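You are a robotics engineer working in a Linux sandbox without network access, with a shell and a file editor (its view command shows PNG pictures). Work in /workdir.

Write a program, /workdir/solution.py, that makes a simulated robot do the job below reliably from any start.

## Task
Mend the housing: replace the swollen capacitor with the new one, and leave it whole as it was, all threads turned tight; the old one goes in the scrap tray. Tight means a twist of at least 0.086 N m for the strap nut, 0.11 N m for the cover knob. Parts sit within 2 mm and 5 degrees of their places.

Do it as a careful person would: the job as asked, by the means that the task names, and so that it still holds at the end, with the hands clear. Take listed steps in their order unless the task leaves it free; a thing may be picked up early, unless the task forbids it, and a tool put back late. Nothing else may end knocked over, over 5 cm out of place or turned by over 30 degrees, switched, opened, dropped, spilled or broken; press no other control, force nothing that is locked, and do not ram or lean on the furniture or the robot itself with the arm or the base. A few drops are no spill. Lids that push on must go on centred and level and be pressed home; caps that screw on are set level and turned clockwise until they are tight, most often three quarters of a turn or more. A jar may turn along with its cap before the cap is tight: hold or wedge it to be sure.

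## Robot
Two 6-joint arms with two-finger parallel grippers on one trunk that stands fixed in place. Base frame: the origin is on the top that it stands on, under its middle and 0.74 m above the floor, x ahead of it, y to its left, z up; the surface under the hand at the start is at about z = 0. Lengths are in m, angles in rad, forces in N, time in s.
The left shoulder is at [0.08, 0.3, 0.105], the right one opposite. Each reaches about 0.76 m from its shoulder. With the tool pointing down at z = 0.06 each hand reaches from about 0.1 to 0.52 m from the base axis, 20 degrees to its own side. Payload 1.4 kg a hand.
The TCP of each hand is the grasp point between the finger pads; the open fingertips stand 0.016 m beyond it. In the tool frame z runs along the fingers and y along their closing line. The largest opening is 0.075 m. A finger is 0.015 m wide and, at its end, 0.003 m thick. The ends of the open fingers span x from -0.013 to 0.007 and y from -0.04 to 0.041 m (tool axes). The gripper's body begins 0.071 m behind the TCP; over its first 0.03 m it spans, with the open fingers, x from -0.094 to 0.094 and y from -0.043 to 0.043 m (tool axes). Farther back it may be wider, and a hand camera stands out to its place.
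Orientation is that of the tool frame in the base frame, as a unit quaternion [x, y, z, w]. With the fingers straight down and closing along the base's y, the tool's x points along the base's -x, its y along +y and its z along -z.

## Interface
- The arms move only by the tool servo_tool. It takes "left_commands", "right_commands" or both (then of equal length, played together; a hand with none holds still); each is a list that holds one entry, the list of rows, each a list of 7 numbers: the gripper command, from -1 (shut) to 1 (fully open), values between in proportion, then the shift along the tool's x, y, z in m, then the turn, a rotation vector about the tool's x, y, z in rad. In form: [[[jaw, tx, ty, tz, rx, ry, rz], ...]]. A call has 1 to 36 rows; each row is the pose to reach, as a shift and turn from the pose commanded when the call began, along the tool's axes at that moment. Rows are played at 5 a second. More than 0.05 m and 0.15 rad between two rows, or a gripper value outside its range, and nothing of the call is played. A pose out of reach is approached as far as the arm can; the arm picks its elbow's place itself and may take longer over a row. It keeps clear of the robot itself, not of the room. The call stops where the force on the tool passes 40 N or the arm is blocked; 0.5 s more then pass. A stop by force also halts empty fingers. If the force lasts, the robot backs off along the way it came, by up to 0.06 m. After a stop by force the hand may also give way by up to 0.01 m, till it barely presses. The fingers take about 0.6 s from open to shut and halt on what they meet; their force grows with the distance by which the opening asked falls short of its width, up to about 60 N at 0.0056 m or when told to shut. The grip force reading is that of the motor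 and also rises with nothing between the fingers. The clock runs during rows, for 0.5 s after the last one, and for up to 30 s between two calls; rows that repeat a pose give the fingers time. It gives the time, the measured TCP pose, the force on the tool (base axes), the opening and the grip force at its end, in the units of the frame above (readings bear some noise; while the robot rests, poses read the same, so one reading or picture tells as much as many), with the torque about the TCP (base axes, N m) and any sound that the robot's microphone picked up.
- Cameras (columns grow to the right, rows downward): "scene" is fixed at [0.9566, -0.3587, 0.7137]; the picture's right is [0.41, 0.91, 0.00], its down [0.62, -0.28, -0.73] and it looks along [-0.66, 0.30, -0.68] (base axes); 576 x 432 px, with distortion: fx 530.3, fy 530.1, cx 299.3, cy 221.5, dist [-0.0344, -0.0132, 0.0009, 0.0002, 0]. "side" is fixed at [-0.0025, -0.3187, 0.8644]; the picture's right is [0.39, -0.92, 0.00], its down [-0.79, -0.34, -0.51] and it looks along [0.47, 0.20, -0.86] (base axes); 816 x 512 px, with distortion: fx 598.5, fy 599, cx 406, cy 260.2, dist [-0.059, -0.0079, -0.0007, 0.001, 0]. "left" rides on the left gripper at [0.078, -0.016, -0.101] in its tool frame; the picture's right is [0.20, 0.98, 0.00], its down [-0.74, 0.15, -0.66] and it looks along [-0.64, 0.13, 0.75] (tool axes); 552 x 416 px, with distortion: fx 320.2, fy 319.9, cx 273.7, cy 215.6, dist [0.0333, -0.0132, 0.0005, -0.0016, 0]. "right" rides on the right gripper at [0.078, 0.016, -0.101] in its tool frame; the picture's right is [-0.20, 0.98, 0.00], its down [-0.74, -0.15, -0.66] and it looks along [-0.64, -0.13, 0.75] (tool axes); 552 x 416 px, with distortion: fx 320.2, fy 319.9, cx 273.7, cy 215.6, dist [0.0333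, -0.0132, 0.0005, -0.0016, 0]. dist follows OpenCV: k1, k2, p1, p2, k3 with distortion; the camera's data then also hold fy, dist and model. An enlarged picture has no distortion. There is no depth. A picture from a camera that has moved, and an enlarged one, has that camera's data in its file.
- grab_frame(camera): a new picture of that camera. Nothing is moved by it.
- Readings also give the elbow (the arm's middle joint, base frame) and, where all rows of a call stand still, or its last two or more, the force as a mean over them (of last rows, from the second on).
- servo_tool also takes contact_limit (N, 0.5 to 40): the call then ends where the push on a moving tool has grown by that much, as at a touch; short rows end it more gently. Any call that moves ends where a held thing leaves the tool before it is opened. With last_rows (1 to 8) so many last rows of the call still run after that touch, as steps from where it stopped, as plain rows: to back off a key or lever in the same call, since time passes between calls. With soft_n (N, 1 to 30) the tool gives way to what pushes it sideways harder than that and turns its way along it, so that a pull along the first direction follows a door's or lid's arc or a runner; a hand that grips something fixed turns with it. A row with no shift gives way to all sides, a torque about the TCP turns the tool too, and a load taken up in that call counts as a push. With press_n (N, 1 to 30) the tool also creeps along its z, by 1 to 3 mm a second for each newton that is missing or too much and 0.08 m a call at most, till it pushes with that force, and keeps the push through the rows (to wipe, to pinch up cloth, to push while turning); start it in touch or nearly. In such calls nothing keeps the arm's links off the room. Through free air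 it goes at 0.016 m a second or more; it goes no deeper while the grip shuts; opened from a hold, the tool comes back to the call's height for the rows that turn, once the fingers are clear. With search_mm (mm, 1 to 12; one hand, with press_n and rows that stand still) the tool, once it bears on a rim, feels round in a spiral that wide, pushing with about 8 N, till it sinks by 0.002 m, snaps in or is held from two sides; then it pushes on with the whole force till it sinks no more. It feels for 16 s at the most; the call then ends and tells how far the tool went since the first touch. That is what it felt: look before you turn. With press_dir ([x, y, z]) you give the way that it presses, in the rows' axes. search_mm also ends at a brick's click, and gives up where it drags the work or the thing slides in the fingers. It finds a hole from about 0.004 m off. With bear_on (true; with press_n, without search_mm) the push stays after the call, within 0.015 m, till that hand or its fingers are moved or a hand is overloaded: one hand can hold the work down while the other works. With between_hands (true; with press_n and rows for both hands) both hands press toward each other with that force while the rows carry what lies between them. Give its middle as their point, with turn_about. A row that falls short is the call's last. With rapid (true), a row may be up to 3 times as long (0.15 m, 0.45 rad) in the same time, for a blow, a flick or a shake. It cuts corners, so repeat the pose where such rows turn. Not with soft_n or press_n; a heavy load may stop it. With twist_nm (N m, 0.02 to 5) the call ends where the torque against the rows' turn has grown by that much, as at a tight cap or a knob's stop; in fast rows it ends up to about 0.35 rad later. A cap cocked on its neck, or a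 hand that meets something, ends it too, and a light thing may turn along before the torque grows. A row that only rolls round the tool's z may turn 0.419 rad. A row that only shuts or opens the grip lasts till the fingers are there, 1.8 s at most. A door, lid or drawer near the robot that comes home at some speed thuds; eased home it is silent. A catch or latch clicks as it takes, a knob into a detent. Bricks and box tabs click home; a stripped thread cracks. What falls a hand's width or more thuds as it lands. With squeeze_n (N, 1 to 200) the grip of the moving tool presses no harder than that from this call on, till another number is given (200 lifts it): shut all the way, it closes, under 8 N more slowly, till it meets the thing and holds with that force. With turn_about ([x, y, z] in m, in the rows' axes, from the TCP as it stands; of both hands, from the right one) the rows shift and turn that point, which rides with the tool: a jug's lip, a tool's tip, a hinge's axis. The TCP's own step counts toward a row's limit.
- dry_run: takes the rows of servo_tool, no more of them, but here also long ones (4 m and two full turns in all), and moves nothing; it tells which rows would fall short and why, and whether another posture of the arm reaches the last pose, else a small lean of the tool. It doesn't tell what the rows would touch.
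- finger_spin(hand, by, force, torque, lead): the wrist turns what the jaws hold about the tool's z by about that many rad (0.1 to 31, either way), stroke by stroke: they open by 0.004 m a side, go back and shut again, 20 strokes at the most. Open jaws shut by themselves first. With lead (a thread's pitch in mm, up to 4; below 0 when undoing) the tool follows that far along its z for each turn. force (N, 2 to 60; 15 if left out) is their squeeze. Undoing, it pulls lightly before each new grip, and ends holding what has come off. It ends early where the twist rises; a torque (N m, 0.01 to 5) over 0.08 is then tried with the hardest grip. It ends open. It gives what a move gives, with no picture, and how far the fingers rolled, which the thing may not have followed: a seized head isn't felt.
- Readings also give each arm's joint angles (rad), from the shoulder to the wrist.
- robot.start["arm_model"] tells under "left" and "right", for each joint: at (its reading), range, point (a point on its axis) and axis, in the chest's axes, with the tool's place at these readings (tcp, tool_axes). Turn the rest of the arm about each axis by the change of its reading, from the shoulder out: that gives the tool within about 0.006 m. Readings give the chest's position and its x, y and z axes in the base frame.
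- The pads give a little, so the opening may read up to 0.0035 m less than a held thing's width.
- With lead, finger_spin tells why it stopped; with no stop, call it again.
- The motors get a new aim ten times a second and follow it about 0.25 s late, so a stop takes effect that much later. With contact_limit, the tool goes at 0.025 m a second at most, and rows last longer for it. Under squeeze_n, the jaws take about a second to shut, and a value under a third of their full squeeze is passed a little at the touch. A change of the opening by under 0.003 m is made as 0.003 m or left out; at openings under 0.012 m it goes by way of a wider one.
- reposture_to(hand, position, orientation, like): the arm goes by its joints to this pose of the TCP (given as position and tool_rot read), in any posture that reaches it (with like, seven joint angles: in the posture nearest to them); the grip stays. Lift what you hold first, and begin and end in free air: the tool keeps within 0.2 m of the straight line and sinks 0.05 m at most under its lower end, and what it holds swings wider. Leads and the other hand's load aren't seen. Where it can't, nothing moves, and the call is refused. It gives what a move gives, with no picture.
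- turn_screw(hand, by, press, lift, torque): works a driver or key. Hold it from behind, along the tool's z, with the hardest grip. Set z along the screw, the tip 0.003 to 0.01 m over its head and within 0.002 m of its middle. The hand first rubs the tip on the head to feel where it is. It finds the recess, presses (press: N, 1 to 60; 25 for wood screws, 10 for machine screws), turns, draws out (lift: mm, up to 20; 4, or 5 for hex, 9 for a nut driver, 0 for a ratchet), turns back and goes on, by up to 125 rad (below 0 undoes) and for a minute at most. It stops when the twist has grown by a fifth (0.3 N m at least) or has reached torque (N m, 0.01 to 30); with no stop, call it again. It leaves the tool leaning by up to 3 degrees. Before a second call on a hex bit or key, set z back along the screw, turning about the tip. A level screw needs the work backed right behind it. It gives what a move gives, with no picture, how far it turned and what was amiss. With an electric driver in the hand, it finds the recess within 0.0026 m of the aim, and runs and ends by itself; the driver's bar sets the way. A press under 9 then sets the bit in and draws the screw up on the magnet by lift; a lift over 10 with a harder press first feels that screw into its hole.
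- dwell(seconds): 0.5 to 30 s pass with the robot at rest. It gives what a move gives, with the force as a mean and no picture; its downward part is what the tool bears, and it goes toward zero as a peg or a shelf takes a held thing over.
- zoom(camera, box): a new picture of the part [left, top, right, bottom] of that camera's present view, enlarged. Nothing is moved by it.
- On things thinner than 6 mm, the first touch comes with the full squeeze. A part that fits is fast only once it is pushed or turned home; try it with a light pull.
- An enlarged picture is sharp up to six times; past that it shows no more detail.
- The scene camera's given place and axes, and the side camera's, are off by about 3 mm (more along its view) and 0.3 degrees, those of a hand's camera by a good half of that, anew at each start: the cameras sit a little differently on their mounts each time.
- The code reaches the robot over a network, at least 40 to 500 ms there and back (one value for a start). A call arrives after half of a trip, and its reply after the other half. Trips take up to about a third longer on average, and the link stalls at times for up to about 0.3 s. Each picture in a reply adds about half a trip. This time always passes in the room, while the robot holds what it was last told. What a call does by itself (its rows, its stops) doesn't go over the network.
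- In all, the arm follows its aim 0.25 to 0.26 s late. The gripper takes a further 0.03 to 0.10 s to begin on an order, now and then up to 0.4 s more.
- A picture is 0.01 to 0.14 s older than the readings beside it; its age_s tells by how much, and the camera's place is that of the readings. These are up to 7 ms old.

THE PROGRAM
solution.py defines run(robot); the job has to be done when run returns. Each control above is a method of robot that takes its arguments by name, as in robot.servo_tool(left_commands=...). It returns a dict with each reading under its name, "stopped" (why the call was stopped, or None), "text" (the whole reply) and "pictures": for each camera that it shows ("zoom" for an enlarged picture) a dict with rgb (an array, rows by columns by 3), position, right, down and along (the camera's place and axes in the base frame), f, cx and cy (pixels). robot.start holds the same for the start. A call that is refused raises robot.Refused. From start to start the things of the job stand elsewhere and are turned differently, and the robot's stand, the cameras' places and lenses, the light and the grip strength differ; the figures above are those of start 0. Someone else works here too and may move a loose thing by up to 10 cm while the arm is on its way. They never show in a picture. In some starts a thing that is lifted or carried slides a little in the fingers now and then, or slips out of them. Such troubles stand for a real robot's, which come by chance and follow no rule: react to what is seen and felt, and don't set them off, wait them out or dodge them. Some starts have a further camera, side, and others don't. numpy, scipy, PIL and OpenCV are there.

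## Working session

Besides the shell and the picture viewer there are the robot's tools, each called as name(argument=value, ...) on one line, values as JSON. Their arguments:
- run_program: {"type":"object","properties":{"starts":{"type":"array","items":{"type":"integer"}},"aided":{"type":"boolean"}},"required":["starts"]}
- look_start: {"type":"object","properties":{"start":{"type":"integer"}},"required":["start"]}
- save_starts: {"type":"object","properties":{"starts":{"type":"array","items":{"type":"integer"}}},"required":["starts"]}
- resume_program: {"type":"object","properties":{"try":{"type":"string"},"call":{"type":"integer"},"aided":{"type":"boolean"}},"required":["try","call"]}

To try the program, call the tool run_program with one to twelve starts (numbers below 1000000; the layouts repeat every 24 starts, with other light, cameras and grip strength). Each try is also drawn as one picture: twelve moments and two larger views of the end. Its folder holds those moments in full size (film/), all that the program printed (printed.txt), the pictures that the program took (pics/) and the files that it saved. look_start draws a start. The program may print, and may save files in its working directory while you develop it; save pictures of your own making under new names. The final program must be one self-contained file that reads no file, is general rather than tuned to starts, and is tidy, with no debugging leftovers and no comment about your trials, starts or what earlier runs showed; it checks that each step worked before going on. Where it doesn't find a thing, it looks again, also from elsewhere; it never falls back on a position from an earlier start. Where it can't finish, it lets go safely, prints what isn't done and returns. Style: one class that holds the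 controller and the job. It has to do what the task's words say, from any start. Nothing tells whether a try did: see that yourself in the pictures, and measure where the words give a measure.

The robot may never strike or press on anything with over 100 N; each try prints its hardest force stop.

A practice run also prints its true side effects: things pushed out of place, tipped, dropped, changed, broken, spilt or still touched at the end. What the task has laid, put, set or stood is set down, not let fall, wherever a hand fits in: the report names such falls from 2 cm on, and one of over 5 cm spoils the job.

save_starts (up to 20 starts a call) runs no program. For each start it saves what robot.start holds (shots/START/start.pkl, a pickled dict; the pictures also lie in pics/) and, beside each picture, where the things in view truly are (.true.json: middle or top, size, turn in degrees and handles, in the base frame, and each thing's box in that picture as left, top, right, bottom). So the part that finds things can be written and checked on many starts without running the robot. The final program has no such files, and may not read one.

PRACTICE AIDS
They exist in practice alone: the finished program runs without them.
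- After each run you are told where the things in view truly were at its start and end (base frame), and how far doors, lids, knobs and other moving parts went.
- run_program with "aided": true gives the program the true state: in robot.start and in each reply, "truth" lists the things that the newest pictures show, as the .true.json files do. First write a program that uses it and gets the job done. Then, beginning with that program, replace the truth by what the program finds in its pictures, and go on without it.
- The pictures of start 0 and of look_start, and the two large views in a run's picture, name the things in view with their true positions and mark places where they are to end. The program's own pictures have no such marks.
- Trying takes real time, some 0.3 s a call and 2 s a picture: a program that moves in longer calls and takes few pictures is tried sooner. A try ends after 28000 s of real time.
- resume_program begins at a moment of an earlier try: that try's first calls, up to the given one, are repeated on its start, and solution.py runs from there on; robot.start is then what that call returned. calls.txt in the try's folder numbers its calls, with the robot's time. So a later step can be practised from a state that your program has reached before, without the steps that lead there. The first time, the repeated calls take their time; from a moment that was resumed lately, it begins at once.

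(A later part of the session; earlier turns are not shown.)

View /workdir/tmp/m0.png

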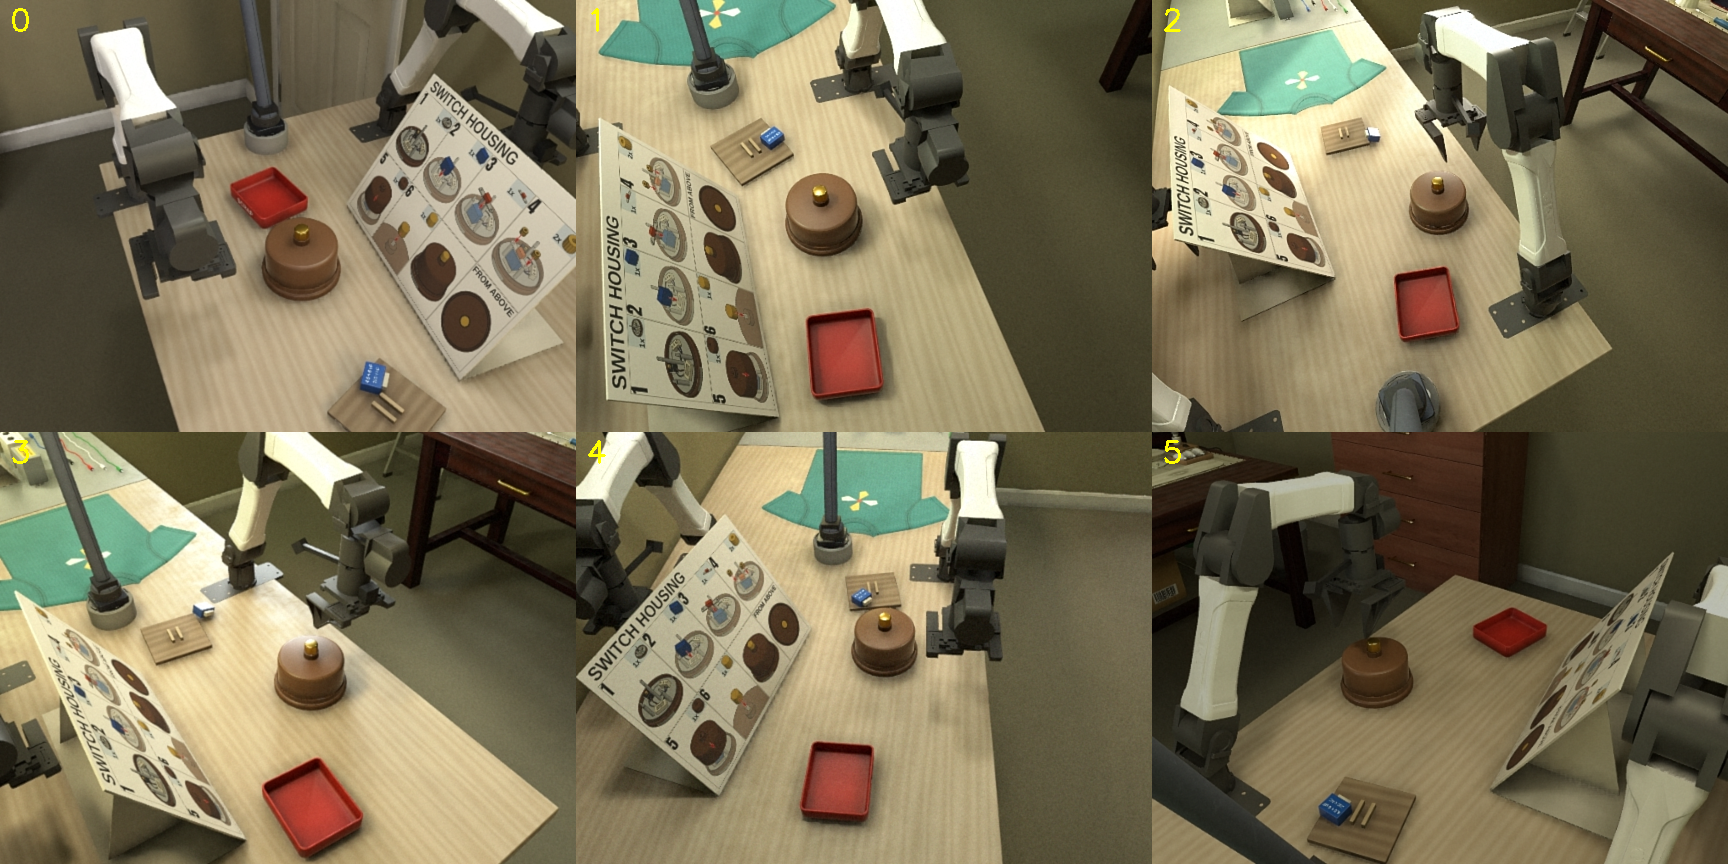

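View /workdir/tmp/m1.png

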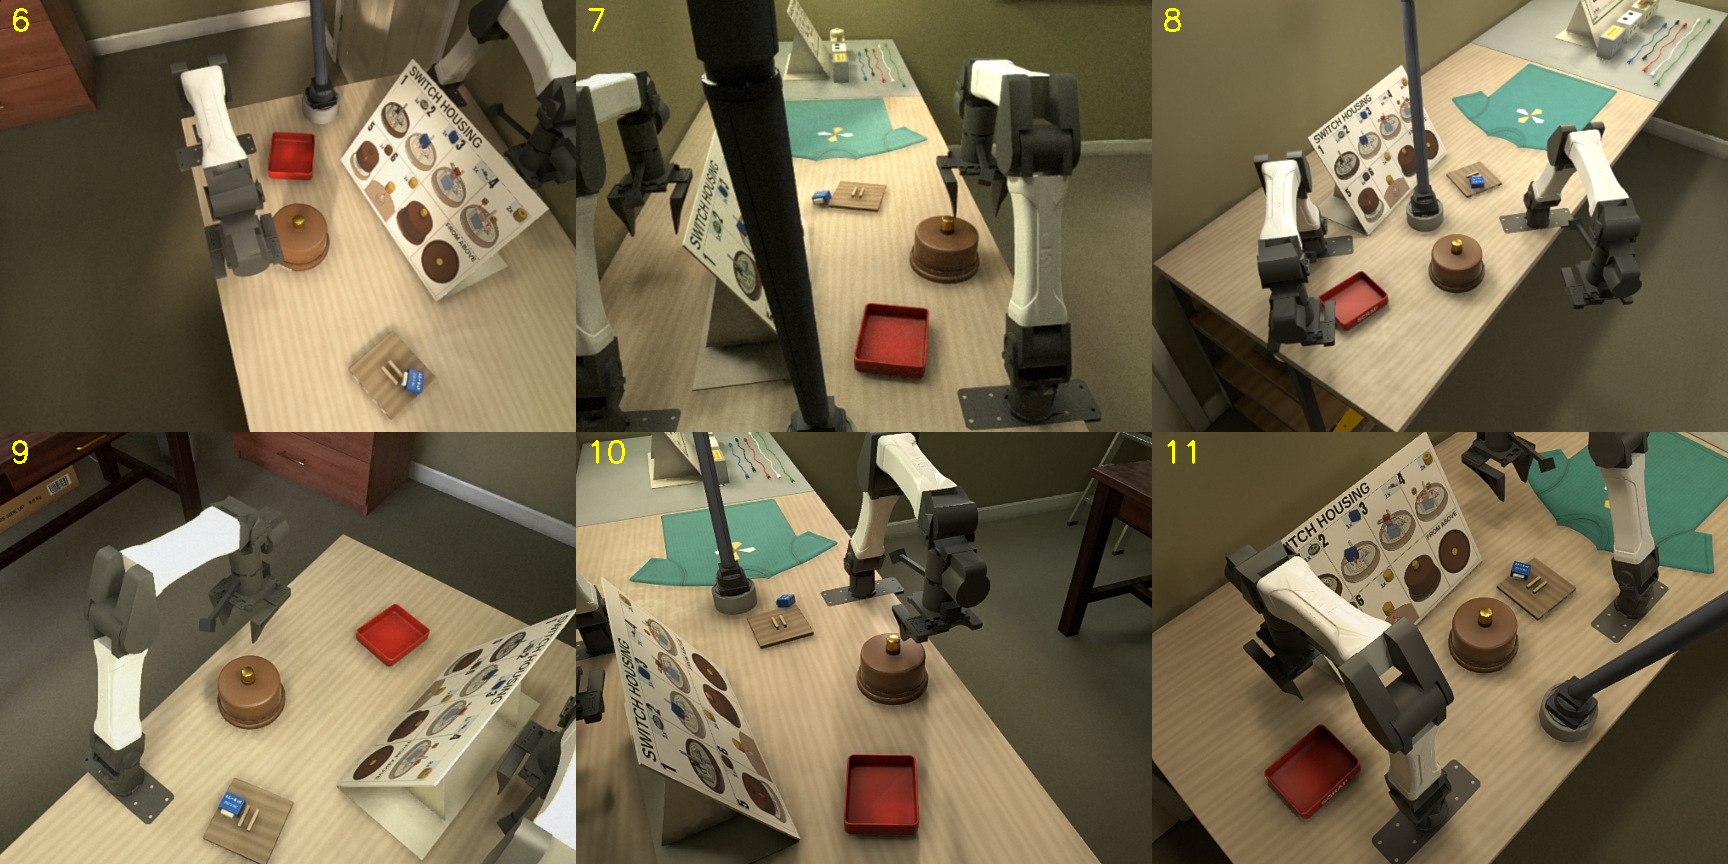

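View /workdir/tmp/m2.png

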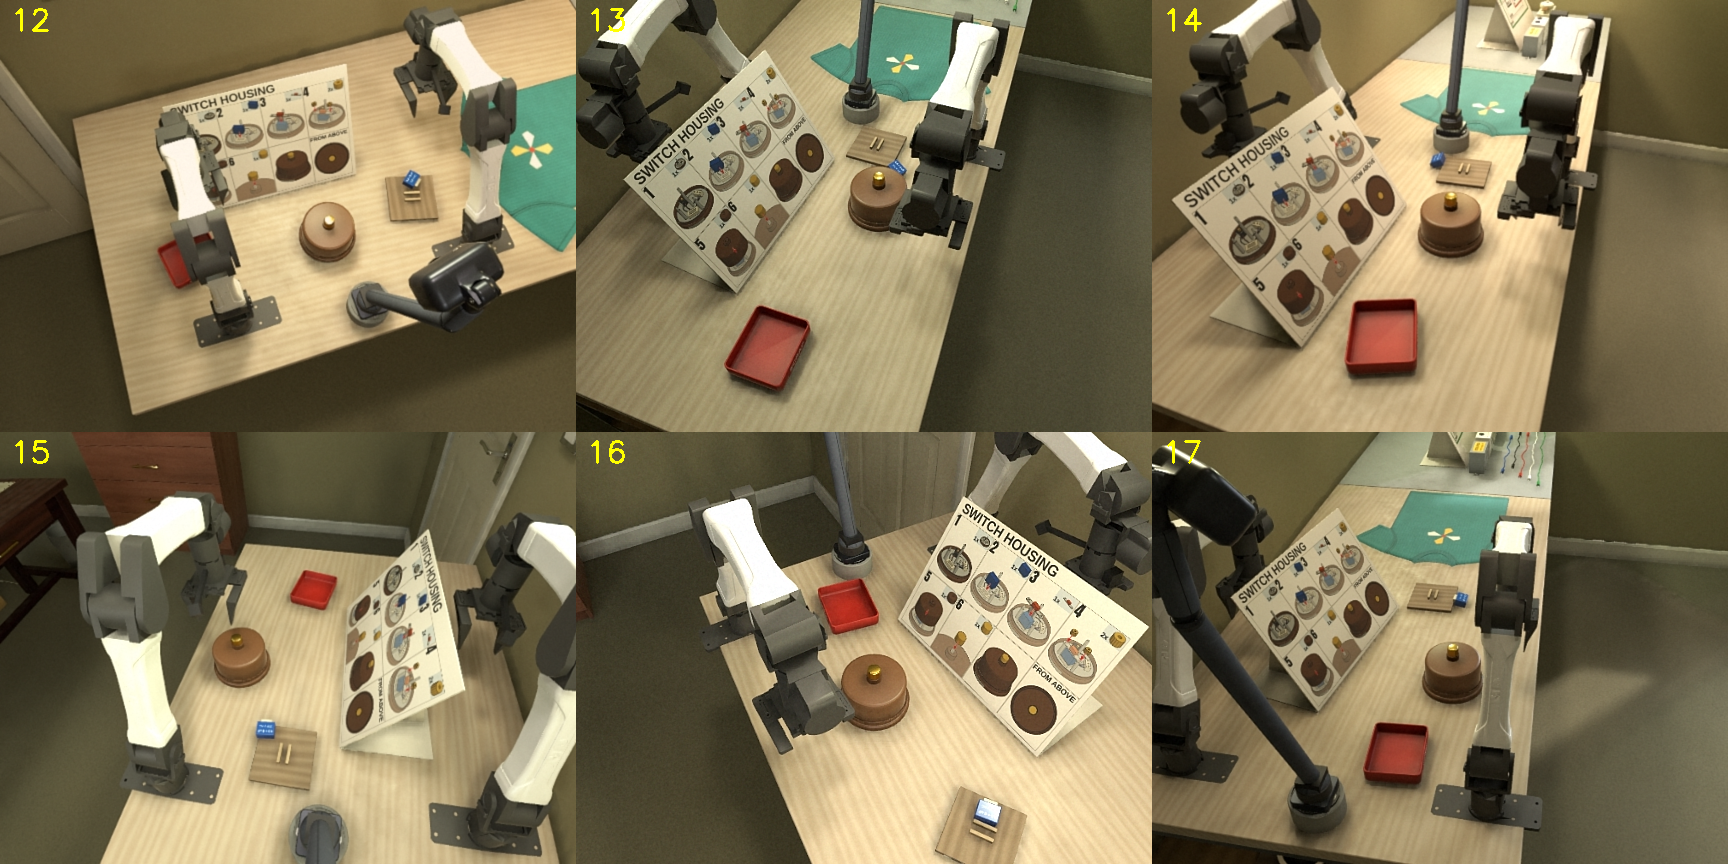

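View /workdir/tmp/m3.png

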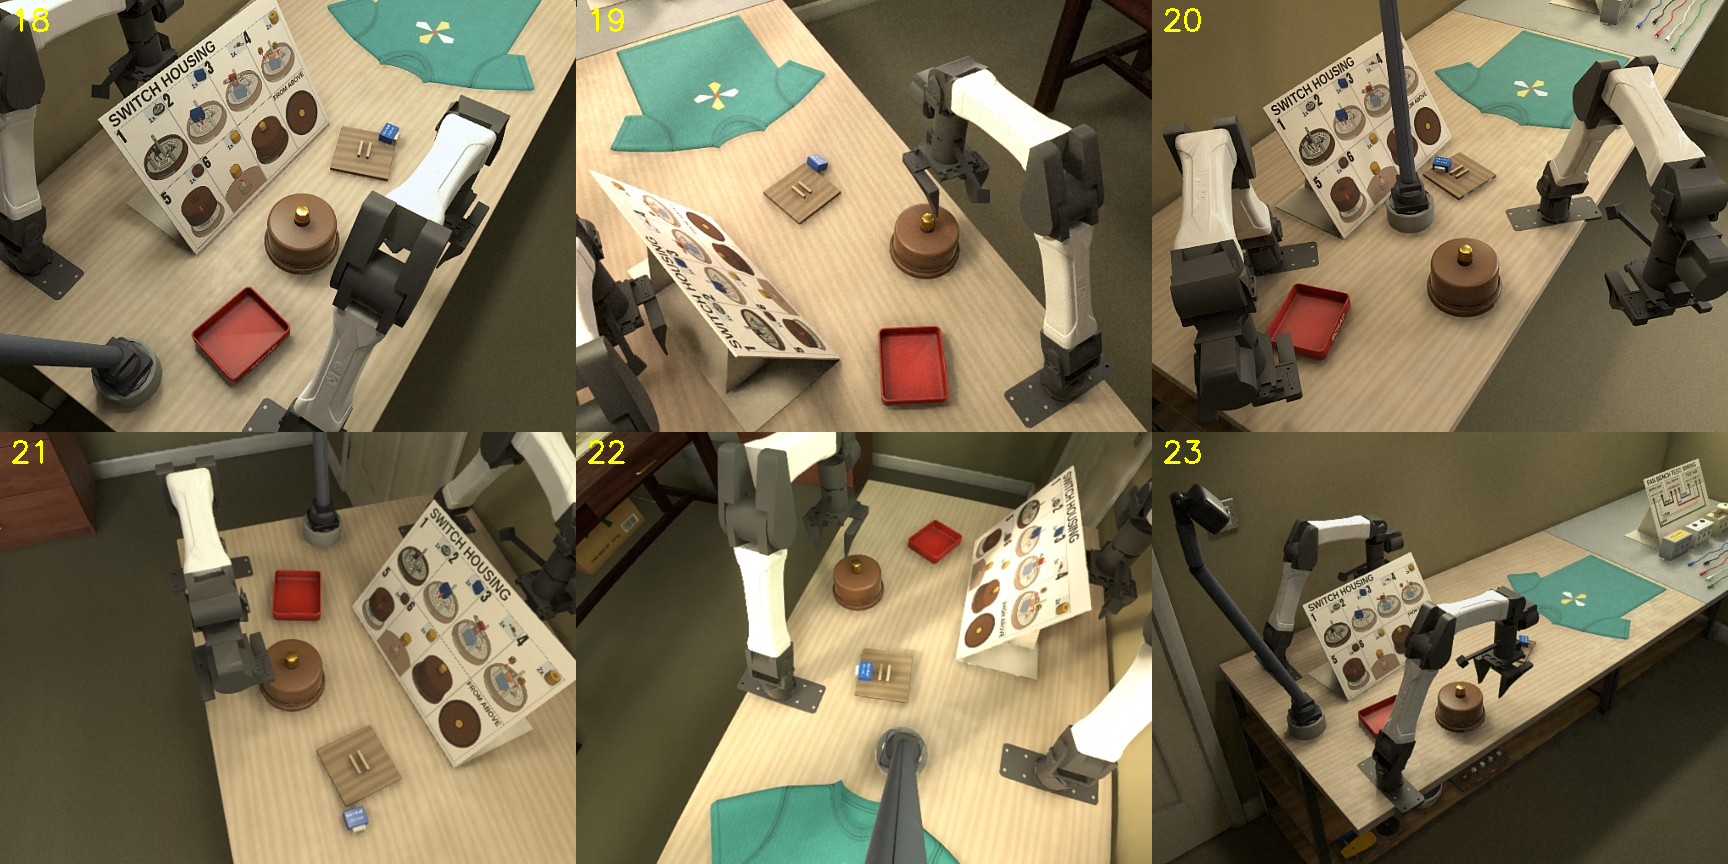

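```bash
cd /workdir; cat > solution.py <<'E'
import numpy as np, cv2
def run(robot):
    def z(cam, box, name):
        r = robot.zoom(camera=cam, box=box)
        p = r['pictures']['zoom']
        print(name, r['text'], {k:(v if k!='rgb' else v.shape) for k,v in p.items()})
        cv2.imwrite(name+'.png', p['rgb'][...,::-1])
    z('scene',[300,55,576,330],'leaf')
    z('scene',[340,85,440,165],'l1')
    z('scene',[385,110,485,190],'l2')
    z('scene',[425,135,525,215],'l3')
    z('scene',[470,175,576,260],'l4')
    z('scene',[320,140,420,220],'l5')
    z('scene',[355,175,455,255],'l6')
    z('scene',[390,210,520,310],'l7')
    z('scene',[360,350,460,430],'cap')
    z('scene',[250,215,350,305],'hous')
    print(robot.start['truth'])
E
```

```text
(no output)
```

run_program(starts=[16], aided=true)

```text
start 16: the program ran to its end; ended at 1 s after 10 calls; force stops 0; side effects: none; picture: runs/003_start16/film.png
truly, at the start (base frame, m): brown switch housing middle [0.376, -0.137, 0.049], turned -17.0 degrees; housing cover middle [0.376, -0.137, 0.052], turned -17.0 degrees; new capacitor middle [0.67, -0.077, 0.021], turned 40.0 degrees; cover knob middle [0.376, -0.137, 0.097], turned -17.0 degrees; scrap top [0.13, -0.075, 0.004], turned -9.0 degrees; switch housing leaflet middle [0.406, 0.135, 0.133], turned 8.0 degrees; scrap tray middle [0.13, -0.075, 0.015], turned -9.0 degrees; spares board middle [0.692, -0.102, 0.01], turned 36.0 degrees
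truly, at the end (base frame, m): brown switch housing middle [0.376, -0.137, 0.049], turned -17.0 degrees; housing cover middle [0.376, -0.137, 0.052], turned -17.0 degrees; new capacitor middle [0.67, -0.077, 0.021], turned 40.0 degrees; cover knob middle [0.376, -0.137, 0.097], turned -17.0 degrees; scrap top [0.13, -0.075, 0.004], turned -9.0 degrees; switch housing leaflet middle [0.406, 0.135, 0.133], turned 8.0 degrees; scrap tray middle [0.13, -0.075, 0.015], turned -9.0 degrees; spares board middle [0.692, -0.102, 0.01], turned 36.0 degrees
    ]), 'down': array([ 0.6938, -0.3671, -0.6195]), 'along': array([-0.5476,  0.2897, -0.785 ]), 'f': 2595.7, 'cx': -95.9, 'cy': 443.0, 'age_s': 0.086, 'rgb': (435, 576, 3)}
l6 5.42 times; it has an f, cx and cy of its own {'position': array([ 0.8378, -0.3766,  0.8099]), 'right': array([0.4677, 0.8839, 0.    ]), 'down': array([ 0.6938, -0.3671, -0.6195]), 'along': array([-0.5476,  0.2897, -0.785 ]), 'f': 2598.5, 'cx': -286.7, 'cy': 253.1, 'age_s': 0.119, 'rgb': (435, 576, 3)}
l7 4.31 times; it has an f, cx and cy of its own {'position': array([ 0.8378, -0.3766,  0.8099]), 'right': array([0.4677, 0.8839, 0.    ]), 'down': array([ 0.6938, -0.3671, -0.6195]), 'along': array([-0.5476,  0.2897, -0.785 ]), 'f': 2067.8, 'cx': -387.9, 'cy': 50.3, 'age_s': 0.076, 'rgb': (435, 576, 3)}
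cap 5.32 times; it has an f, cx and cy of its own {'position': array([ 0.8378, -0.3766,  0.8099]), 'right': array([0.4677, 0.8839, 0.    ]), 'down': array([ 0.6938, -0.3671, -0.6195]), 'along': array([-0.5476,  0.2897, -0.785 ]), 'f': 2549.4, 'cx': -305.5, 'cy': -685.1, 'age_s': 0.109, 'rgb': (435, 576, 3)}
hous 4.83 times; it has an f, cx and cy of its own {'position': array([ 0.8378, -0.3766,  0.8099]), 'right': array([0.4677, 0.8839, 0.    ]), 'down': array([ 0.6938, -0.3671, -0.6195]), 'along': array([-0.5476,  0.2897, -0.785 ]), 'f': 2316.1, 'cx': 284.6, 'cy': 31.4, 'age_s': 0.076, 'rgb': (435, 576, 3)}
[{'name': 'brown switch housing', 'centre': [0.376, -0.137, 0.049], 'size': [0.14, 0.14, 0.097], 'yaw': -17.0, 'tilt': 0, 'foot_top_z': [0.0, 0.097]}, {'name': 'housing cover', 'centre': [0.376, -0.137, 0.052], 'size': [0.124, 0.124, 0.072], 'yaw': -17.0, 'tilt': 0, 'foot_top_z': [0.016, 0.088]}, {'name': 'new capacitor', 'centre': [0.67, -0.077, 0.021], 'size': [0.038, 0.02, 0.037], 'yaw': 40.0, 'tilt': 90, 'foot_top_z': [0.011, 0.031]}, {'name': 'cover knob', 'centre': [0.376, -0.137, 0.097], 'size': [0.025, 0.025, 0.018], 'yaw': -17.0, 'tilt': 0, 'foot_top_z': [0.088, 0.106]}, {'name': 'scrap', 'top': [0.13, -0.075, 0.004], 'size': [0.124, 0.104], 'yaw': -9.0}, {'name': 'switch housing leaflet', 'centre': [0.406, 0.135, 0.133], 'size': [0.42, 0.193, 0.265], 'yaw': 8.0, 'tilt': 0, 'foot_top_z': [0.0, 0.265]}, {'name': 'scrap tray', 'centre': [0.13, -0.075, 0.015], 'size': [0.13, 0.11, 0.03], 'yaw': -9.0, 'tilt': 0, 'foot_top_z': [0.0, 0.03]}, {'name': 'spares board', 'centre': [0.692, -0.102, 0.01], 'size': [0.12, 0.12, 0.02], 'yaw': 36.0, 'tilt': 0, 'foot_top_z': [0.0, 0.02]}]
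```

```bash
cd /workdir; ls -R runs/003_start16 | head -60; cat runs/003_start16/calls.txt; cd runs/003_start16; python3 -c "
import cv2,numpy as np
n=['l1','l2','l3','l4','l5','l6','l7','cap','hous']
I=[cv2.imread(x+'.png') for x in n]
cv2.imwrite('/workdir/tmp/a.png',np.vstack([np.hstack(I[i*3:i*3+3]) for i in range(3)]))"
```

```text
runs/003_start16:
calls.txt
cap.png
film
film.png
hous.png
l1.png
l2.png
l3.png
l4.png
l5.png
l6.png
l7.png
leaf.png
pics
printed.txt
solution.py

runs/003_start16/film:
00_0s.png
01_0s.png
02_0s.png
03_0s.png
04_0s.png
05_0s.png
06_1s.png
07_1s.png
08_1s.png
09_1s.png
10_1s.png
11_1s.png

runs/003_start16/pics:
000_left.json
000_left.png
000_right.json
000_right.png
000_scene.json
000_scene.png
000_side.json
000_side.png
001_zoom.json
001_zoom.png
002_zoom.json
002_zoom.png
003_zoom.json
003_zoom.png
004_zoom.json
004_zoom.png
005_zoom.json
005_zoom.png
006_zoom.json
006_zoom.png
007_zoom.json
007_zoom.png
008_zoom.json
008_zoom.png
009_zoom.json
009_zoom.png
010_zoom.json
1 0.1 s zoom
2 0.2 s zoom
3 0.3 s zoom
4 0.4 s zoom
5 0.5 s zoom
6 0.6 s zoom
7 0.7 s zoom
8 0.8 s zoom
9 0.9 s zoom
10 1.0 s zoom
```

View /workdir/tmp/a.png

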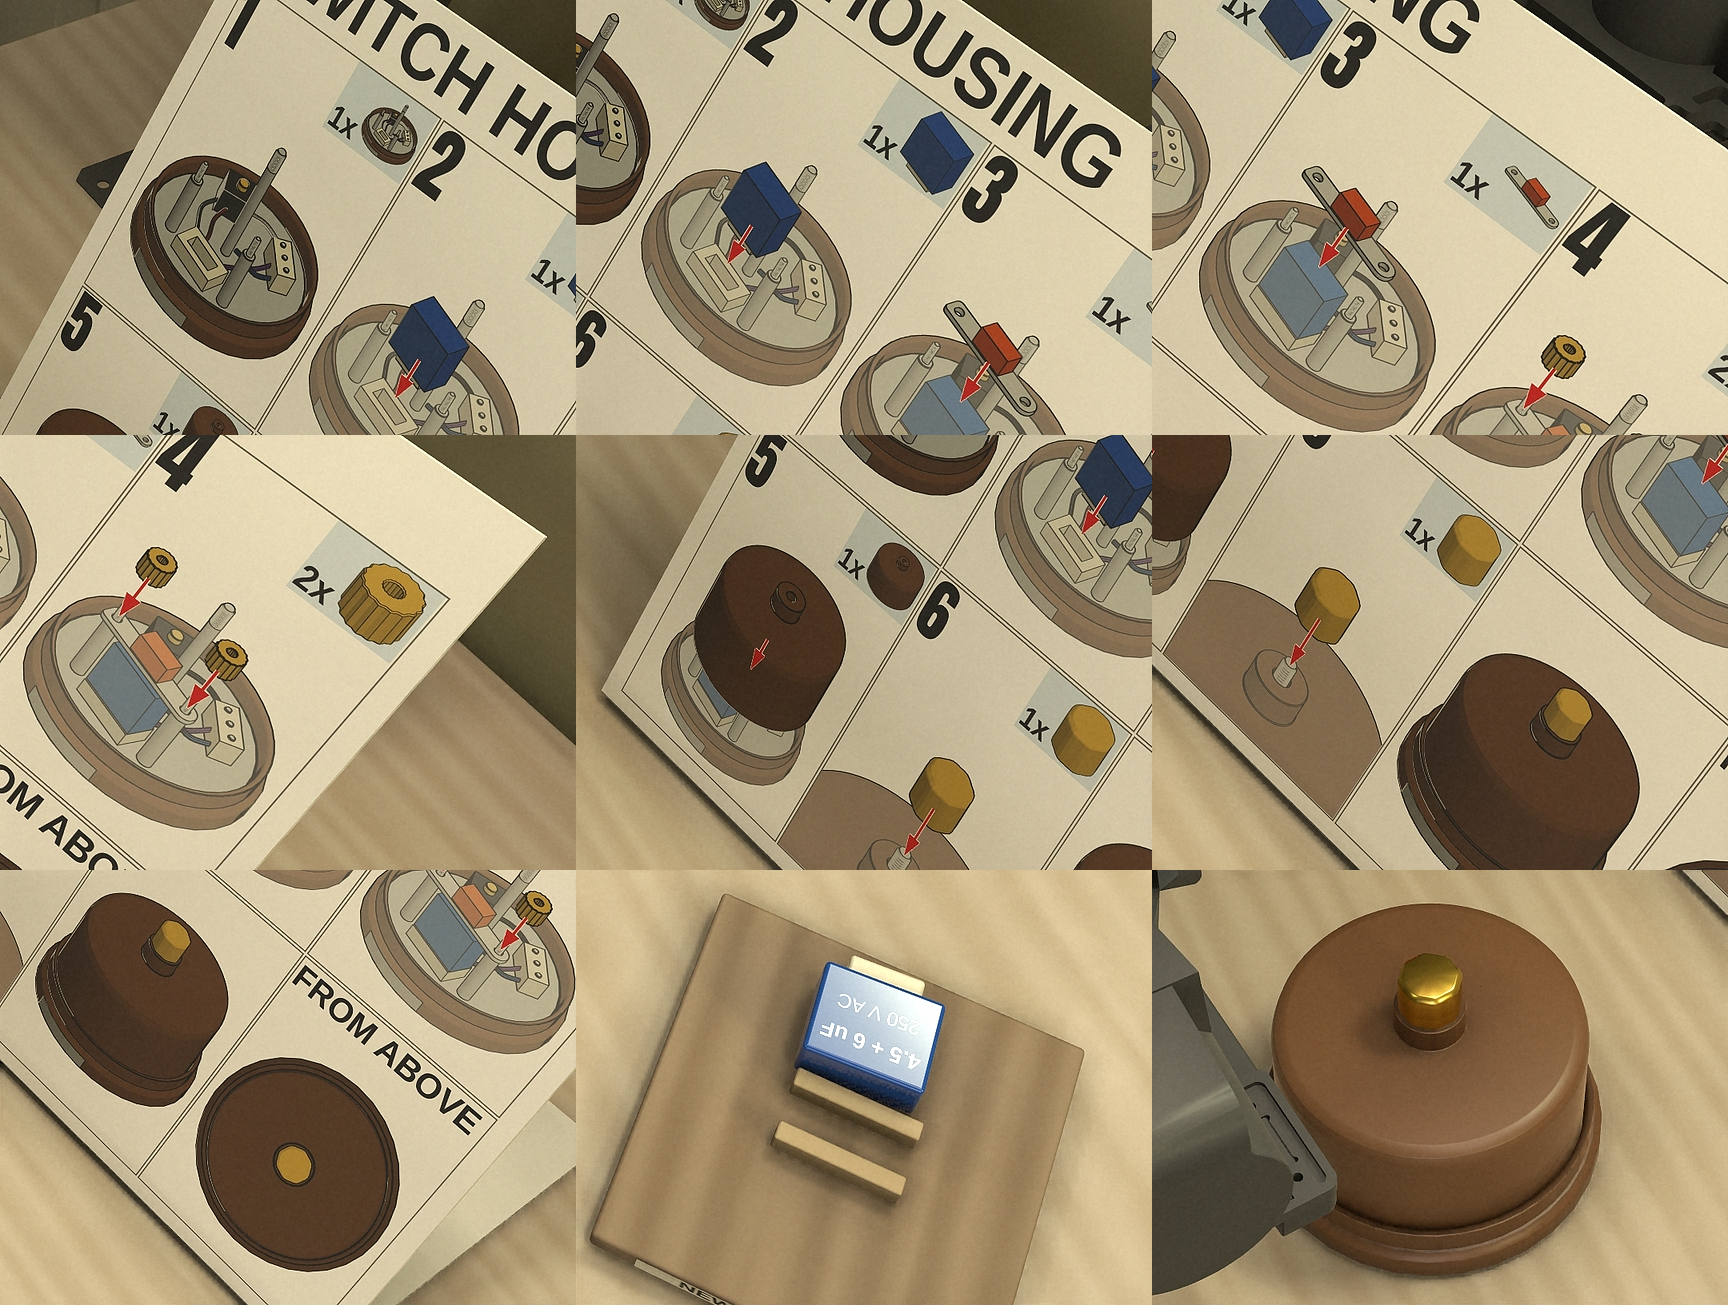

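```bash
cd /workdir; cat > solution.py <<'E'
import numpy as np, cv2, time, pickle
from scipy.spatial.transform import Rotation as Rot
def run(robot):
    h='right'
    last=robot.start
    def pose(r): return np.array(r[h+'_position']), Rot.from_quat(r[h+'_tool_rot']).as_matrix()
    def rel(dp, drot=(0,0,0), jaw=1, n=None, **k):
        nonlocal last
        p,R=pose(last)
        d=R.T@np.array(dp,float); w=R.T@np.array(drot,float)
        n=n or int(max(1,np.ceil(np.linalg.norm(d)/0.03),np.ceil(np.linalg.norm(w)/0.14)))
        rows=[[jaw,*(d*(i+1)/n),*(w*(i+1)/n)] for i in range(n)]
        last=robot.servo_tool(**{h+'_commands':[rows]},**k)
        p2,R2=pose(last)
        print('cmd',np.round(np.array(dp)*1000,1),'got',np.round((p2-p)*1000,1),'rot',np.round(np.degrees(Rot.from_matrix(R2@R.T).as_rotvec()),2),'t',last['t'],'F',last[h+'_wrist_force'],last[h+'_wrist_torque'], list(last['pictures']))
        return last
    r=rel([0,0,0.08])
    print(r['text']); print([k for k in r])
    rel([0,0.16,0])
    rel([0,0,0])
    for i in range(6): rel([0.001,0,0])
    for i in range(8): rel([-0.001,0,0])
    for i in range(6): rel([0,0.001,0])
    for i in range(8): rel([0,-0.001,0])
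    for i in range(6): rel([0,0,0.001])
    for i in range(8): rel([0,0,-0.001])
    r=robot.grab_frame(camera='right'); print(r['text'],[k for k in r])
    r=robot.zoom(camera='scene',box=[130,130,350,330])
    r=robot.zoom(camera='side',box=[200,100,600,400])
    r=robot.dry_run(right_commands=[[[1,-0.3,0,0,0,0,0]]]); print(r['text'])
    r=robot.dwell(seconds=0.5); print(r['text'])
E
```

```text
(no output)
```

run_program(starts=[16], aided=true)

```text
start 16: the program ran to its end; ended at 37 s after 50 calls; force stops 0; side effects: none; picture: runs/004_start16/film.png
truly, at the start (base frame, m): brown switch housing middle [0.376, -0.137, 0.049], turned -17.0 degrees; housing cover middle [0.376, -0.137, 0.052], turned -17.0 degrees; new capacitor middle [0.67, -0.077, 0.021], turned 40.0 degrees; cover knob middle [0.376, -0.137, 0.097], turned -17.0 degrees; scrap top [0.13, -0.075, 0.004], turned -9.0 degrees; switch housing leaflet middle [0.406, 0.135, 0.133], turned 8.0 degrees; scrap tray middle [0.13, -0.075, 0.015], turned -9.0 degrees; spares board middle [0.692, -0.102, 0.01], turned 36.0 degrees
truly, at the end (base frame, m): brown switch housing middle [0.376, -0.137, 0.049], turned -17.0 degrees; housing cover middle [0.376, -0.137, 0.052], turned -17.0 degrees; new capacitor middle [0.67, -0.077, 0.021], turned 40.0 degrees; cover knob middle [0.376, -0.137, 0.097], turned -17.0 degrees; scrap top [0.13, -0.075, 0.004], turned -9.0 degrees; switch housing leaflet middle [0.406, 0.135, 0.133], turned 8.0 degrees; scrap tray middle [0.13, -0.075, 0.015], turned -9.0 degrees; spares board middle [0.692, -0.102, 0.01], turned 36.0 degrees
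-0.5] [0.0, 0.0, -0.01] []
cmd [0. 0. 1.] got [-0.1  0.2  0.3] rot [0. 0. 0.] t 25.2 F [-1.0, 0.8, -1.4] [0.01, -0.03, 0.01] []
cmd [0. 0. 1.] got [0.4 0.1 1.4] rot [-0.   -0.23 -0.12] t 26.0 F [0.0, -0.7, -1.0] [0.01, -0.02, 0.03] []
cmd [0. 0. 1.] got [ 0.1 -0.1  0.1] rot [-0.   -0.11 -0.  ] t 26.8 F [1.2, 0.1, -0.2] [0.04, -0.02, 0.01] []
cmd [0. 0. 1.] got [-0.7 -0.2  0.3] rot [0.   0.23 0.  ] t 27.5 F [-0.8, 0.0, -1.4] [0.0, -0.02, 0.01] []
cmd [0. 0. 1.] got [-0.1  0.4  0.5] rot [0. 0. 0.] t 28.3 F [-0.3, 0.4, -0.8] [0.01, -0.03, -0.02] []
cmd [0. 0. 1.] got [-0.1 -0.2  0.1] rot [0. 0. 0.] t 29.1 F [0.3, -0.2, -0.7] [0.03, 0.0, 0.0] []
cmd [ 0.  0. -1.] got [0.1 0.  0. ] rot [0. 0. 0.] t 29.8 F [0.5, -0.1, -0.1] [-0.01, -0.03, 0.01] []
cmd [ 0.  0. -1.] got [ 0.2 -0.5 -0.1] rot [0. 0. 0.] t 30.6 F [-0.1, 0.7, 0.5] [0.02, 0.0, -0.02] []
cmd [ 0.  0. -1.] got [0.2 0.5 0. ] rot [-0.   -0.11 -0.  ] t 31.4 F [1.8, 0.4, 0.1] [-0.01, 0.01, -0.01] []
cmd [ 0.  0. -1.] got [ 0.  -0.2 -0.1] rot [0. 0. 0.] t 32.1 F [-0.4, 0.1, -1.0] [0.0, 0.01, -0.04] []
cmd [ 0.  0. -1.] got [ 0.2 -0.6 -0.7] rot [0. 0. 0.] t 32.9 F [-3.2, -0.6, -1.3] [-0.02, -0.01, -0.01] []
cmd [ 0.  0. -1.] got [ 0.   1.  -0.3] rot [0. 0. 0.] t 33.6 F [1.2, 0.3, 0.8] [0.0, 0.05, 0.0] []
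cmd [ 0.  0. -1.] got [ 0.1 -0.4 -1.7] rot [0. 0. 0.] t 34.4 F [2.0, 0.6, 0.9] [0.03, -0.01, 0.01] []
cmd [ 0.  0. -1.] got [ 0.   0.  -0.1] rot [0. 0. 0.] t 35.2 F [1.5, 0.3, 0.7] [0.03, 0.03, -0.02] []
taken ['stopped', 'text', 'taken', 'truth', 'pictures']
right hand would fall short: row 1 (row 1: joint 4 at its end (1 is at the shoulder); short by 0.289 m and 0.0 rad; no clear posture reaches the last pose from here)
t: 36.6
left_position: [0.3988, 0.2967, 0.1237]
left_tool_rot: [0.0, 1.0, -0.003, -0.001]
left_wrist_force: [0.0, 0.0, 0.1]
left_mean force: [-0.25, 0.13, 0.0]
left_wrist_torque: [-0.01, 0.03, -0.01]
left_finger_gap: 0.075
left_grip_force: 0.1
left_joint angles: [0.007, 0.438, 0.0, 1.295, 1.41, 1.566, 0.007]
left_elbow: [0.1919, 0.2991, 0.3439]
right_position: [0.393, -0.228, 0.1445]
right_tool_rot: [0.004, 1.0, 0.002, -0.008]
right_wrist_force: [1.4, -0.1, 1.5]
right_mean force: [1.19, 0.42, 0.87]
right_wrist_torque: [-0.01, 0.04, -0.03]
right_finger_gap: 0.075
right_grip_force: 0.0
right_joint angles: [0.185, 0.468, 0.0, 1.171, 1.518, 1.564, 0.192]
right_elbow: [0.1971, -0.2739, 0.341]
chest position: [0.0001, -0.0001, 0.105]
chest axes: [[1.0, 0.0, 0.0], [0.0, 1.0, 0.0], [0.0, 0.0, 1.0]]
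```

```bash
cd /workdir; d=$(ls -d runs/* | tail -1); cat $d/printed.txt; ls $d/pics | wc -l; ls $d/pics | tail -12
```

```text
cmd [ 0.  0. 80.] got [-1.3 -0.1 25.2] rot [ 0.   -0.23  0.11] t 1.0 F [-4.6, -0.1, -2.0] [0.01, -0.02, 0.01] []
t: 1.0
left_position: [0.3989, 0.2966, 0.1237]
left_tool_rot: [0.0, 1.0, -0.003, -0.001]
left_wrist_force: [0.1, 0.1, 0.3]
left_wrist_torque: [0.0, -0.01, 0.0]
left_finger_gap: 0.075
left_grip_force: 0.0
left_joint angles: [0.007, 0.436, 0.0, 1.295, 1.41, 1.566, 0.007]
left_elbow: [0.1919, 0.2991, 0.3439]
right_position: [0.3955, -0.297, 0.1478]
right_tool_rot: [0.002, 1.0, 0.002, -0.01]
right_wrist_force: [-4.6, -0.1, -2.0]
right_wrist_torque: [0.01, -0.02, 0.01]
right_finger_gap: 0.075
right_grip_force: 0.0
right_joint angles: [0.005, 0.456, 0.0, 1.176, 1.531, 1.567, 0.01]
right_elbow: [0.1961, -0.2992, 0.342]
right hand out of reach, approached as far as the arm can: row 2 (row 2: joint 4 at its end (1 is at the shoulder); short by 0.027 m and 0.0 rad)
right joints allow a turn about the tool's z of: [2.094, -2.094]
chest position: [0.0001, -0.0001, 0.105]
chest axes: [[1.0, 0.0, 0.0], [0.0, 1.0, 0.0], [0.0, 0.0, 1.0]]
['stopped', 'text', 't', 'left_position', 'left_tool_rot', 'left_wrist_force', 'left_wrist_torque', 'left_finger_gap', 'left_grip_force', 'left_joint angles', 'left_elbow', 'right_position', 'right_tool_rot', 'right_wrist_force', 'right_wrist_torque', 'right_finger_gap', 'right_grip_force', 'right_joint angles', 'right_elbow', 'right hand out of reach, approached as far as the arm can', "right joints allow a turn about the tool's z of", 'chest position', 'chest axes', 'truth', 'pictures']
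cmd [  0. 160.   0.] got [-0.5 71.6 -0.1] rot [ 0.12 -0.34  0.11] t 2.2 F [-4.9, -1.0, -2.4] [0.0, -0.02, 0.04] []
cmd [0 0 0] got [ 0.1 -0.4  0.1] rot [-0.11 -0.11  0.  ] t 2.9 F [-2.0, -0.8, -1.5] [0.01, -0.02, 0.04] []
cmd [1. 0. 0.] got [ 0.4 -0.8 -0.8] rot [-0.    0.11 -0.11] t 3.7 F [-5.1, -0.1, -2.1] [-0.01, -0.02, -0.03] []
cmd [1. 0. 0.] got [1.3 1.  0.1] rot [ 0.   -0.11  0.11] t 4.7 F [4.4, 0.0, 1.6] [0.01, 0.04, 0.0] []
cmd [1. 0. 0.] got [ 0.3 -1.  -0.7] rot [-0.    0.11 -0.11] t 5.4 F [-5.0, -1.5, -2.6] [0.0, -0.04, -0.03] []
cmd [1. 0. 0.] got [0.6 0.  0. ] rot [-0.   -0.11 -0.11] t 6.2 F [-0.7, 0.4, -1.0] [-0.02, 0.03, 0.0] []
cmd [1. 0. 0.] got [ 1.1 -0.1 -0.3] rot [0. 0. 0.] t 6.9 F [-2.4, -0.3, -0.9] [0.01, 0.01, -0.01] []
cmd [1. 0. 0.] got [ 0.8  0.1 -0.4] rot [ 0.11 -0.11 -0.  ] t 7.7 F [-0.6, 0.6, -1.0] [-0.01, 0.01, -0.01] []
cmd [-1.  0.  0.] got [ 0.   0.  -0.1] rot [0. 0. 0.] t 8.5 F [-1.5, 0.2, -0.9] [0.01, -0.02, -0.03] []
cmd [-1.  0.  0.] got [0.1 0.  0.1] rot [0. 0. 0.] t 9.2 F [0.2, 0.5, 0.0] [0.01, -0.01, -0.01] []
cmd [-1.  0.  0.] got [-0.8  0.2 -0.7] rot [-0.11  0.23  0.  ] t 10.0 F [1.7, 0.6, 0.6] [0.02, 0.0, 0.06] []
cmd [-1.  0.  0.] got [-1.  -0.3 -0.3] rot [0.   0.23 0.  ] t 10.8 F [2.3, 0.0, 1.5] [0.03, -0.03, 0.0] []
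cmd [-1.  0.  0.] got [-1.  -0.1 -0.4] rot [0. 0. 0.] t 11.5 F [2.5, 1.1, 1.3] [0.03, -0.01, -0.02] []
cmd [-1.  0.  0.] got [-1.3 -0.2  0.9] rot [0. 0. 0.] t 12.3 F [3.1, 0.8, 0.8] [0.0, 0.04, 0.01] []
cmd [-1.  0.  0.] got [ 0.   0.  -0.1] rot [0. 0. 0.] t 13.0 F [2.3, 0.4, 0.2] [-0.02, 0.03, -0.01] []
cmd [-1.  0.  0.] got [-2.1  0.2 -0.1] rot [ 0.   -0.    0.11] t 13.8 F [2.7, 0.4, 0.3] [0.01, 0.02, 0.02] []
cmd [0. 1. 0.] got [-0.3  0.1 -0.4] rot [0. 0. 0.] t 14.6 F [-0.9, -0.7, -0.8] [0.01, -0.01, -0.03] []
cmd [0. 1. 0.] got [-0.2  0.7  0.2] rot [0. 0. 0.] t 15.3 F [1.7, 1.1, -0.1] [0.01, -0.02, 0.02] []
cmd [0. 1. 0.] got [0. 1. 0.] rot [0. 0. 0.] t 16.1 F [0.5, -0.4, 0.4] [0.0, -0.01, 0.01] []
cmd [0. 1. 0.] got [-0.3  1.  -0.2] rot [0. 0. 0.] t 16.9 F [1.1, -0.2, -0.2] [-0.02, -0.02, 0.01] []
cmd [0. 1. 0.] got [0.2 0.5 0.4] rot [0. 0. 0.] t 17.6 F [-0.7, -0.8, -0.9] [-0.02, 0.02, 0.01] []
cmd [0. 1. 0.] got [ 0.   1.  -0.1] rot [-0.   -0.11 -0.  ] t 18.4 F [1.6, 0.5, 0.1] [0.02, 0.01, 0.04] []
cmd [ 0. -1.  0.] got [ 0.  -0.1  0. ] rot [0.   0.11 0.  ] t 19.1 F [0.1, -1.0, -0.2] [0.01, -0.01, 0.04] []
cmd [ 0. -1.  0.] got [ 0.1 -0.4  0. ] rot [-0.   -0.11 -0.11] t 19.9 F [0.8, 0.5, 0.3] [0.03, 0.03, 0.03] []
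cmd [ 0. -1.  0.] got [ 0.  -0.2  0.3] rot [0.   0.11 0.  ] t 20.7 F [0.8, 0.1, 0.6] [-0.01, -0.01, 0.0] []
cmd [ 0. -1.  0.] got [ 0.2 -0.7  0. ] rot [0. 0. 0.] t 21.4 F [1.5, 0.4, -0.6] [-0.01, 0.03, -0.04] []
cmd [ 0. -1.  0.] got [ 0.  -0.6 -0.2] rot [0. 0. 0.] t 22.2 F [0.1, 0.0, 0.4] [-0.03, -0.03, -0.03] []
cmd [ 0. -1.  0.] got [ 0.3 -1.9  0.2] rot [0. 0. 0.] t 23.0 F [1.1, 0.2, 0.1] [-0.01, 0.03, -0.07] []
cmd [ 0. -1.  0.] got [-0.8 -0.7 -0.1] rot [0. 0. 0.] t 23.7 F [3.7, 1.0, 1.2] [0.03, 0.04, -0.04] []
cmd [ 0. -1.  0.] got [ 0.  -0.9 -0.3] rot [0.   0.11 0.  ] t 24.5 F [-0.1, 0.8, -0.5] [0.0, 0.0, -0.01] []
cmd [0. 0. 1.] got [-0.1  0.2  0.3] rot [0. 0. 0.] t 25.2 F [-1.0, 0.8, -1.4] [0.01, -0.03, 0.01] []
cmd [0. 0. 1.] got [0.4 0.1 1.4] rot [-0.   -0.23 -0.12] t 26.0 F [0.0, -0.7, -1.0] [0.01, -0.02, 0.03] []
cmd [0. 0. 1.] got [ 0.1 -0.1  0.1] rot [-0.   -0.11 -0.  ] t 26.8 F [1.2, 0.1, -0.2] [0.04, -0.02, 0.01] []
cmd [0. 0. 1.] got [-0.7 -0.2  0.3] rot [0.   0.23 0.  ] t 27.5 F [-0.8, 0.0, -1.4] [0.0, -0.02, 0.01] []
cmd [0. 0. 1.] got [-0.1  0.4  0.5] rot [0. 0. 0.] t 28.3 F [-0.3, 0.4, -0.8] [0.01, -0.03, -0.02] []
cmd [0. 0. 1.] got [-0.1 -0.2  0.1] rot [0. 0. 0.] t 29.1 F [0.3, -0.2, -0.7] [0.03, 0.0, 0.0] []
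cmd [ 0.  0. -1.] got [0.1 0.  0. ] rot [0. 0. 0.] t 29.8 F [0.5, -0.1, -0.1] [-0.01, -0.03, 0.01] []
cmd [ 0.  0. -1.] got [ 0.2 -0.5 -0.1] rot [0. 0. 0.] t 30.6 F [-0.1, 0.7, 0.5] [0.02, 0.0, -0.02] []
cmd [ 0.  0. -1.] got [0.2 0.5 0. ] rot [-0.   -0.11 -0.  ] t 31.4 F [1.8, 0.4, 0.1] [-0.01, 0.01, -0.01] []
cmd [ 0.  0. -1.] got [ 0.  -0.2 -0.1] rot [0. 0. 0.] t 32.1 F [-0.4, 0.1, -1.0] [0.0, 0.01, -0.04] []
cmd [ 0.  0. -1.] got [ 0.2 -0.6 -0.7] rot [0. 0. 0.] t 32.9 F [-3.2, -0.6, -1.3] [-0.02, -0.01, -0.01] []
cmd [ 0.  0. -1.] got [ 0.   1.  -0.3] rot [0. 0. 0.] t 33.6 F [1.2, 0.3, 0.8] [0.0, 0.05, 0.0] []
cmd [ 0.  0. -1.] got [ 0.1 -0.4 -1.7] rot [0. 0. 0.] t 34.4 F [2.0, 0.6, 0.9] [0.03, -0.01, 0.01] []
cmd [ 0.  0. -1.] got [ 0.   0.  -0.1] rot [0. 0. 0.] t 35.2 F [1.5, 0.3, 0.7] [0.03, 0.03, -0.02] []
taken ['stopped', 'text', 'taken', 'truth', 'pictures']
right hand would fall short: row 1 (row 1: joint 4 at its end (1 is at the shoulder); short by 0.289 m and 0.0 rad; no clear posture reaches the last pose from here)
t: 36.6
left_position: [0.3988, 0.2967, 0.1237]
left_tool_rot: [0.0, 1.0, -0.003, -0.001]
left_wrist_force: [0.0, 0.0, 0.1]
left_mean force: [-0.25, 0.13, 0.0]
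left_wrist_torque: [-0.01, 0.03, -0.01]
left_finger_gap: 0.075
left_grip_force: 0.1
left_joint angles: [0.007, 0.438, 0.0, 1.295, 1.41, 1.566, 0.007]
left_elbow: [0.1919, 0.2991, 0.3439]
right_position: [0.393, -0.228, 0.1445]
right_tool_rot: [0.004, 1.0, 0.002, -0.008]
right_wrist_force: [1.4, -0.1, 1.5]
right_mean force: [1.19, 0.42, 0.87]
right_wrist_torque: [-0.01, 0.04, -0.03]
right_finger_gap: 0.075
right_grip_force: 0.0
right_joint angles: [0.185, 0.468, 0.0, 1.171, 1.518, 1.564, 0.192]
right_elbow: [0.1971, -0.2739, 0.341]
chest position: [0.0001, -0.0001, 0.105]
chest axes: [[1.0, 0.0, 0.0], [0.0, 1.0, 0.0], [0.0, 0.0, 1.0]]
14
000_right.json
000_right.png
000_scene.json
000_scene.png
000_side.json
000_side.png
052_right.json
052_right.png
053_zoom.json
053_zoom.png
054_zoom.json
054_zoom.png
```

```bash
cd /workdir; cat > tmp/cat.py <<'E'
import sys,cv2,numpy as np
# usage: cat.py out ncols files...
out=sys.argv[1]; n=int(sys.argv[2]); I=[cv2.imread(f) for f in sys.argv[3:]]
H=max(i.shape[0] for i in I); W=max(i.shape[1] for i in I)
J=[]
for f,i in zip(sys.argv[3:],I):
    c=np.zeros((H,W,3),np.uint8); c[:i.shape[0],:i.shape[1]]=i
    cv2.putText(c,f.split('/')[-1][:-4],(5,16),0,0.55,(0,255,255),1); J.append(c)
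while len(J)%n: J.append(np.zeros((H,W,3),np.uint8))
cv2.imwrite(out,np.vstack([np.hstack(J[k:k+n]) for k in range(0,len(J),n)]))
E
python3 tmp/cat.py tmp/a.png 3 runs/004_start16/pics/05{2_right,3_zoom,4_zoom}.png
```

```text
(no output)
```

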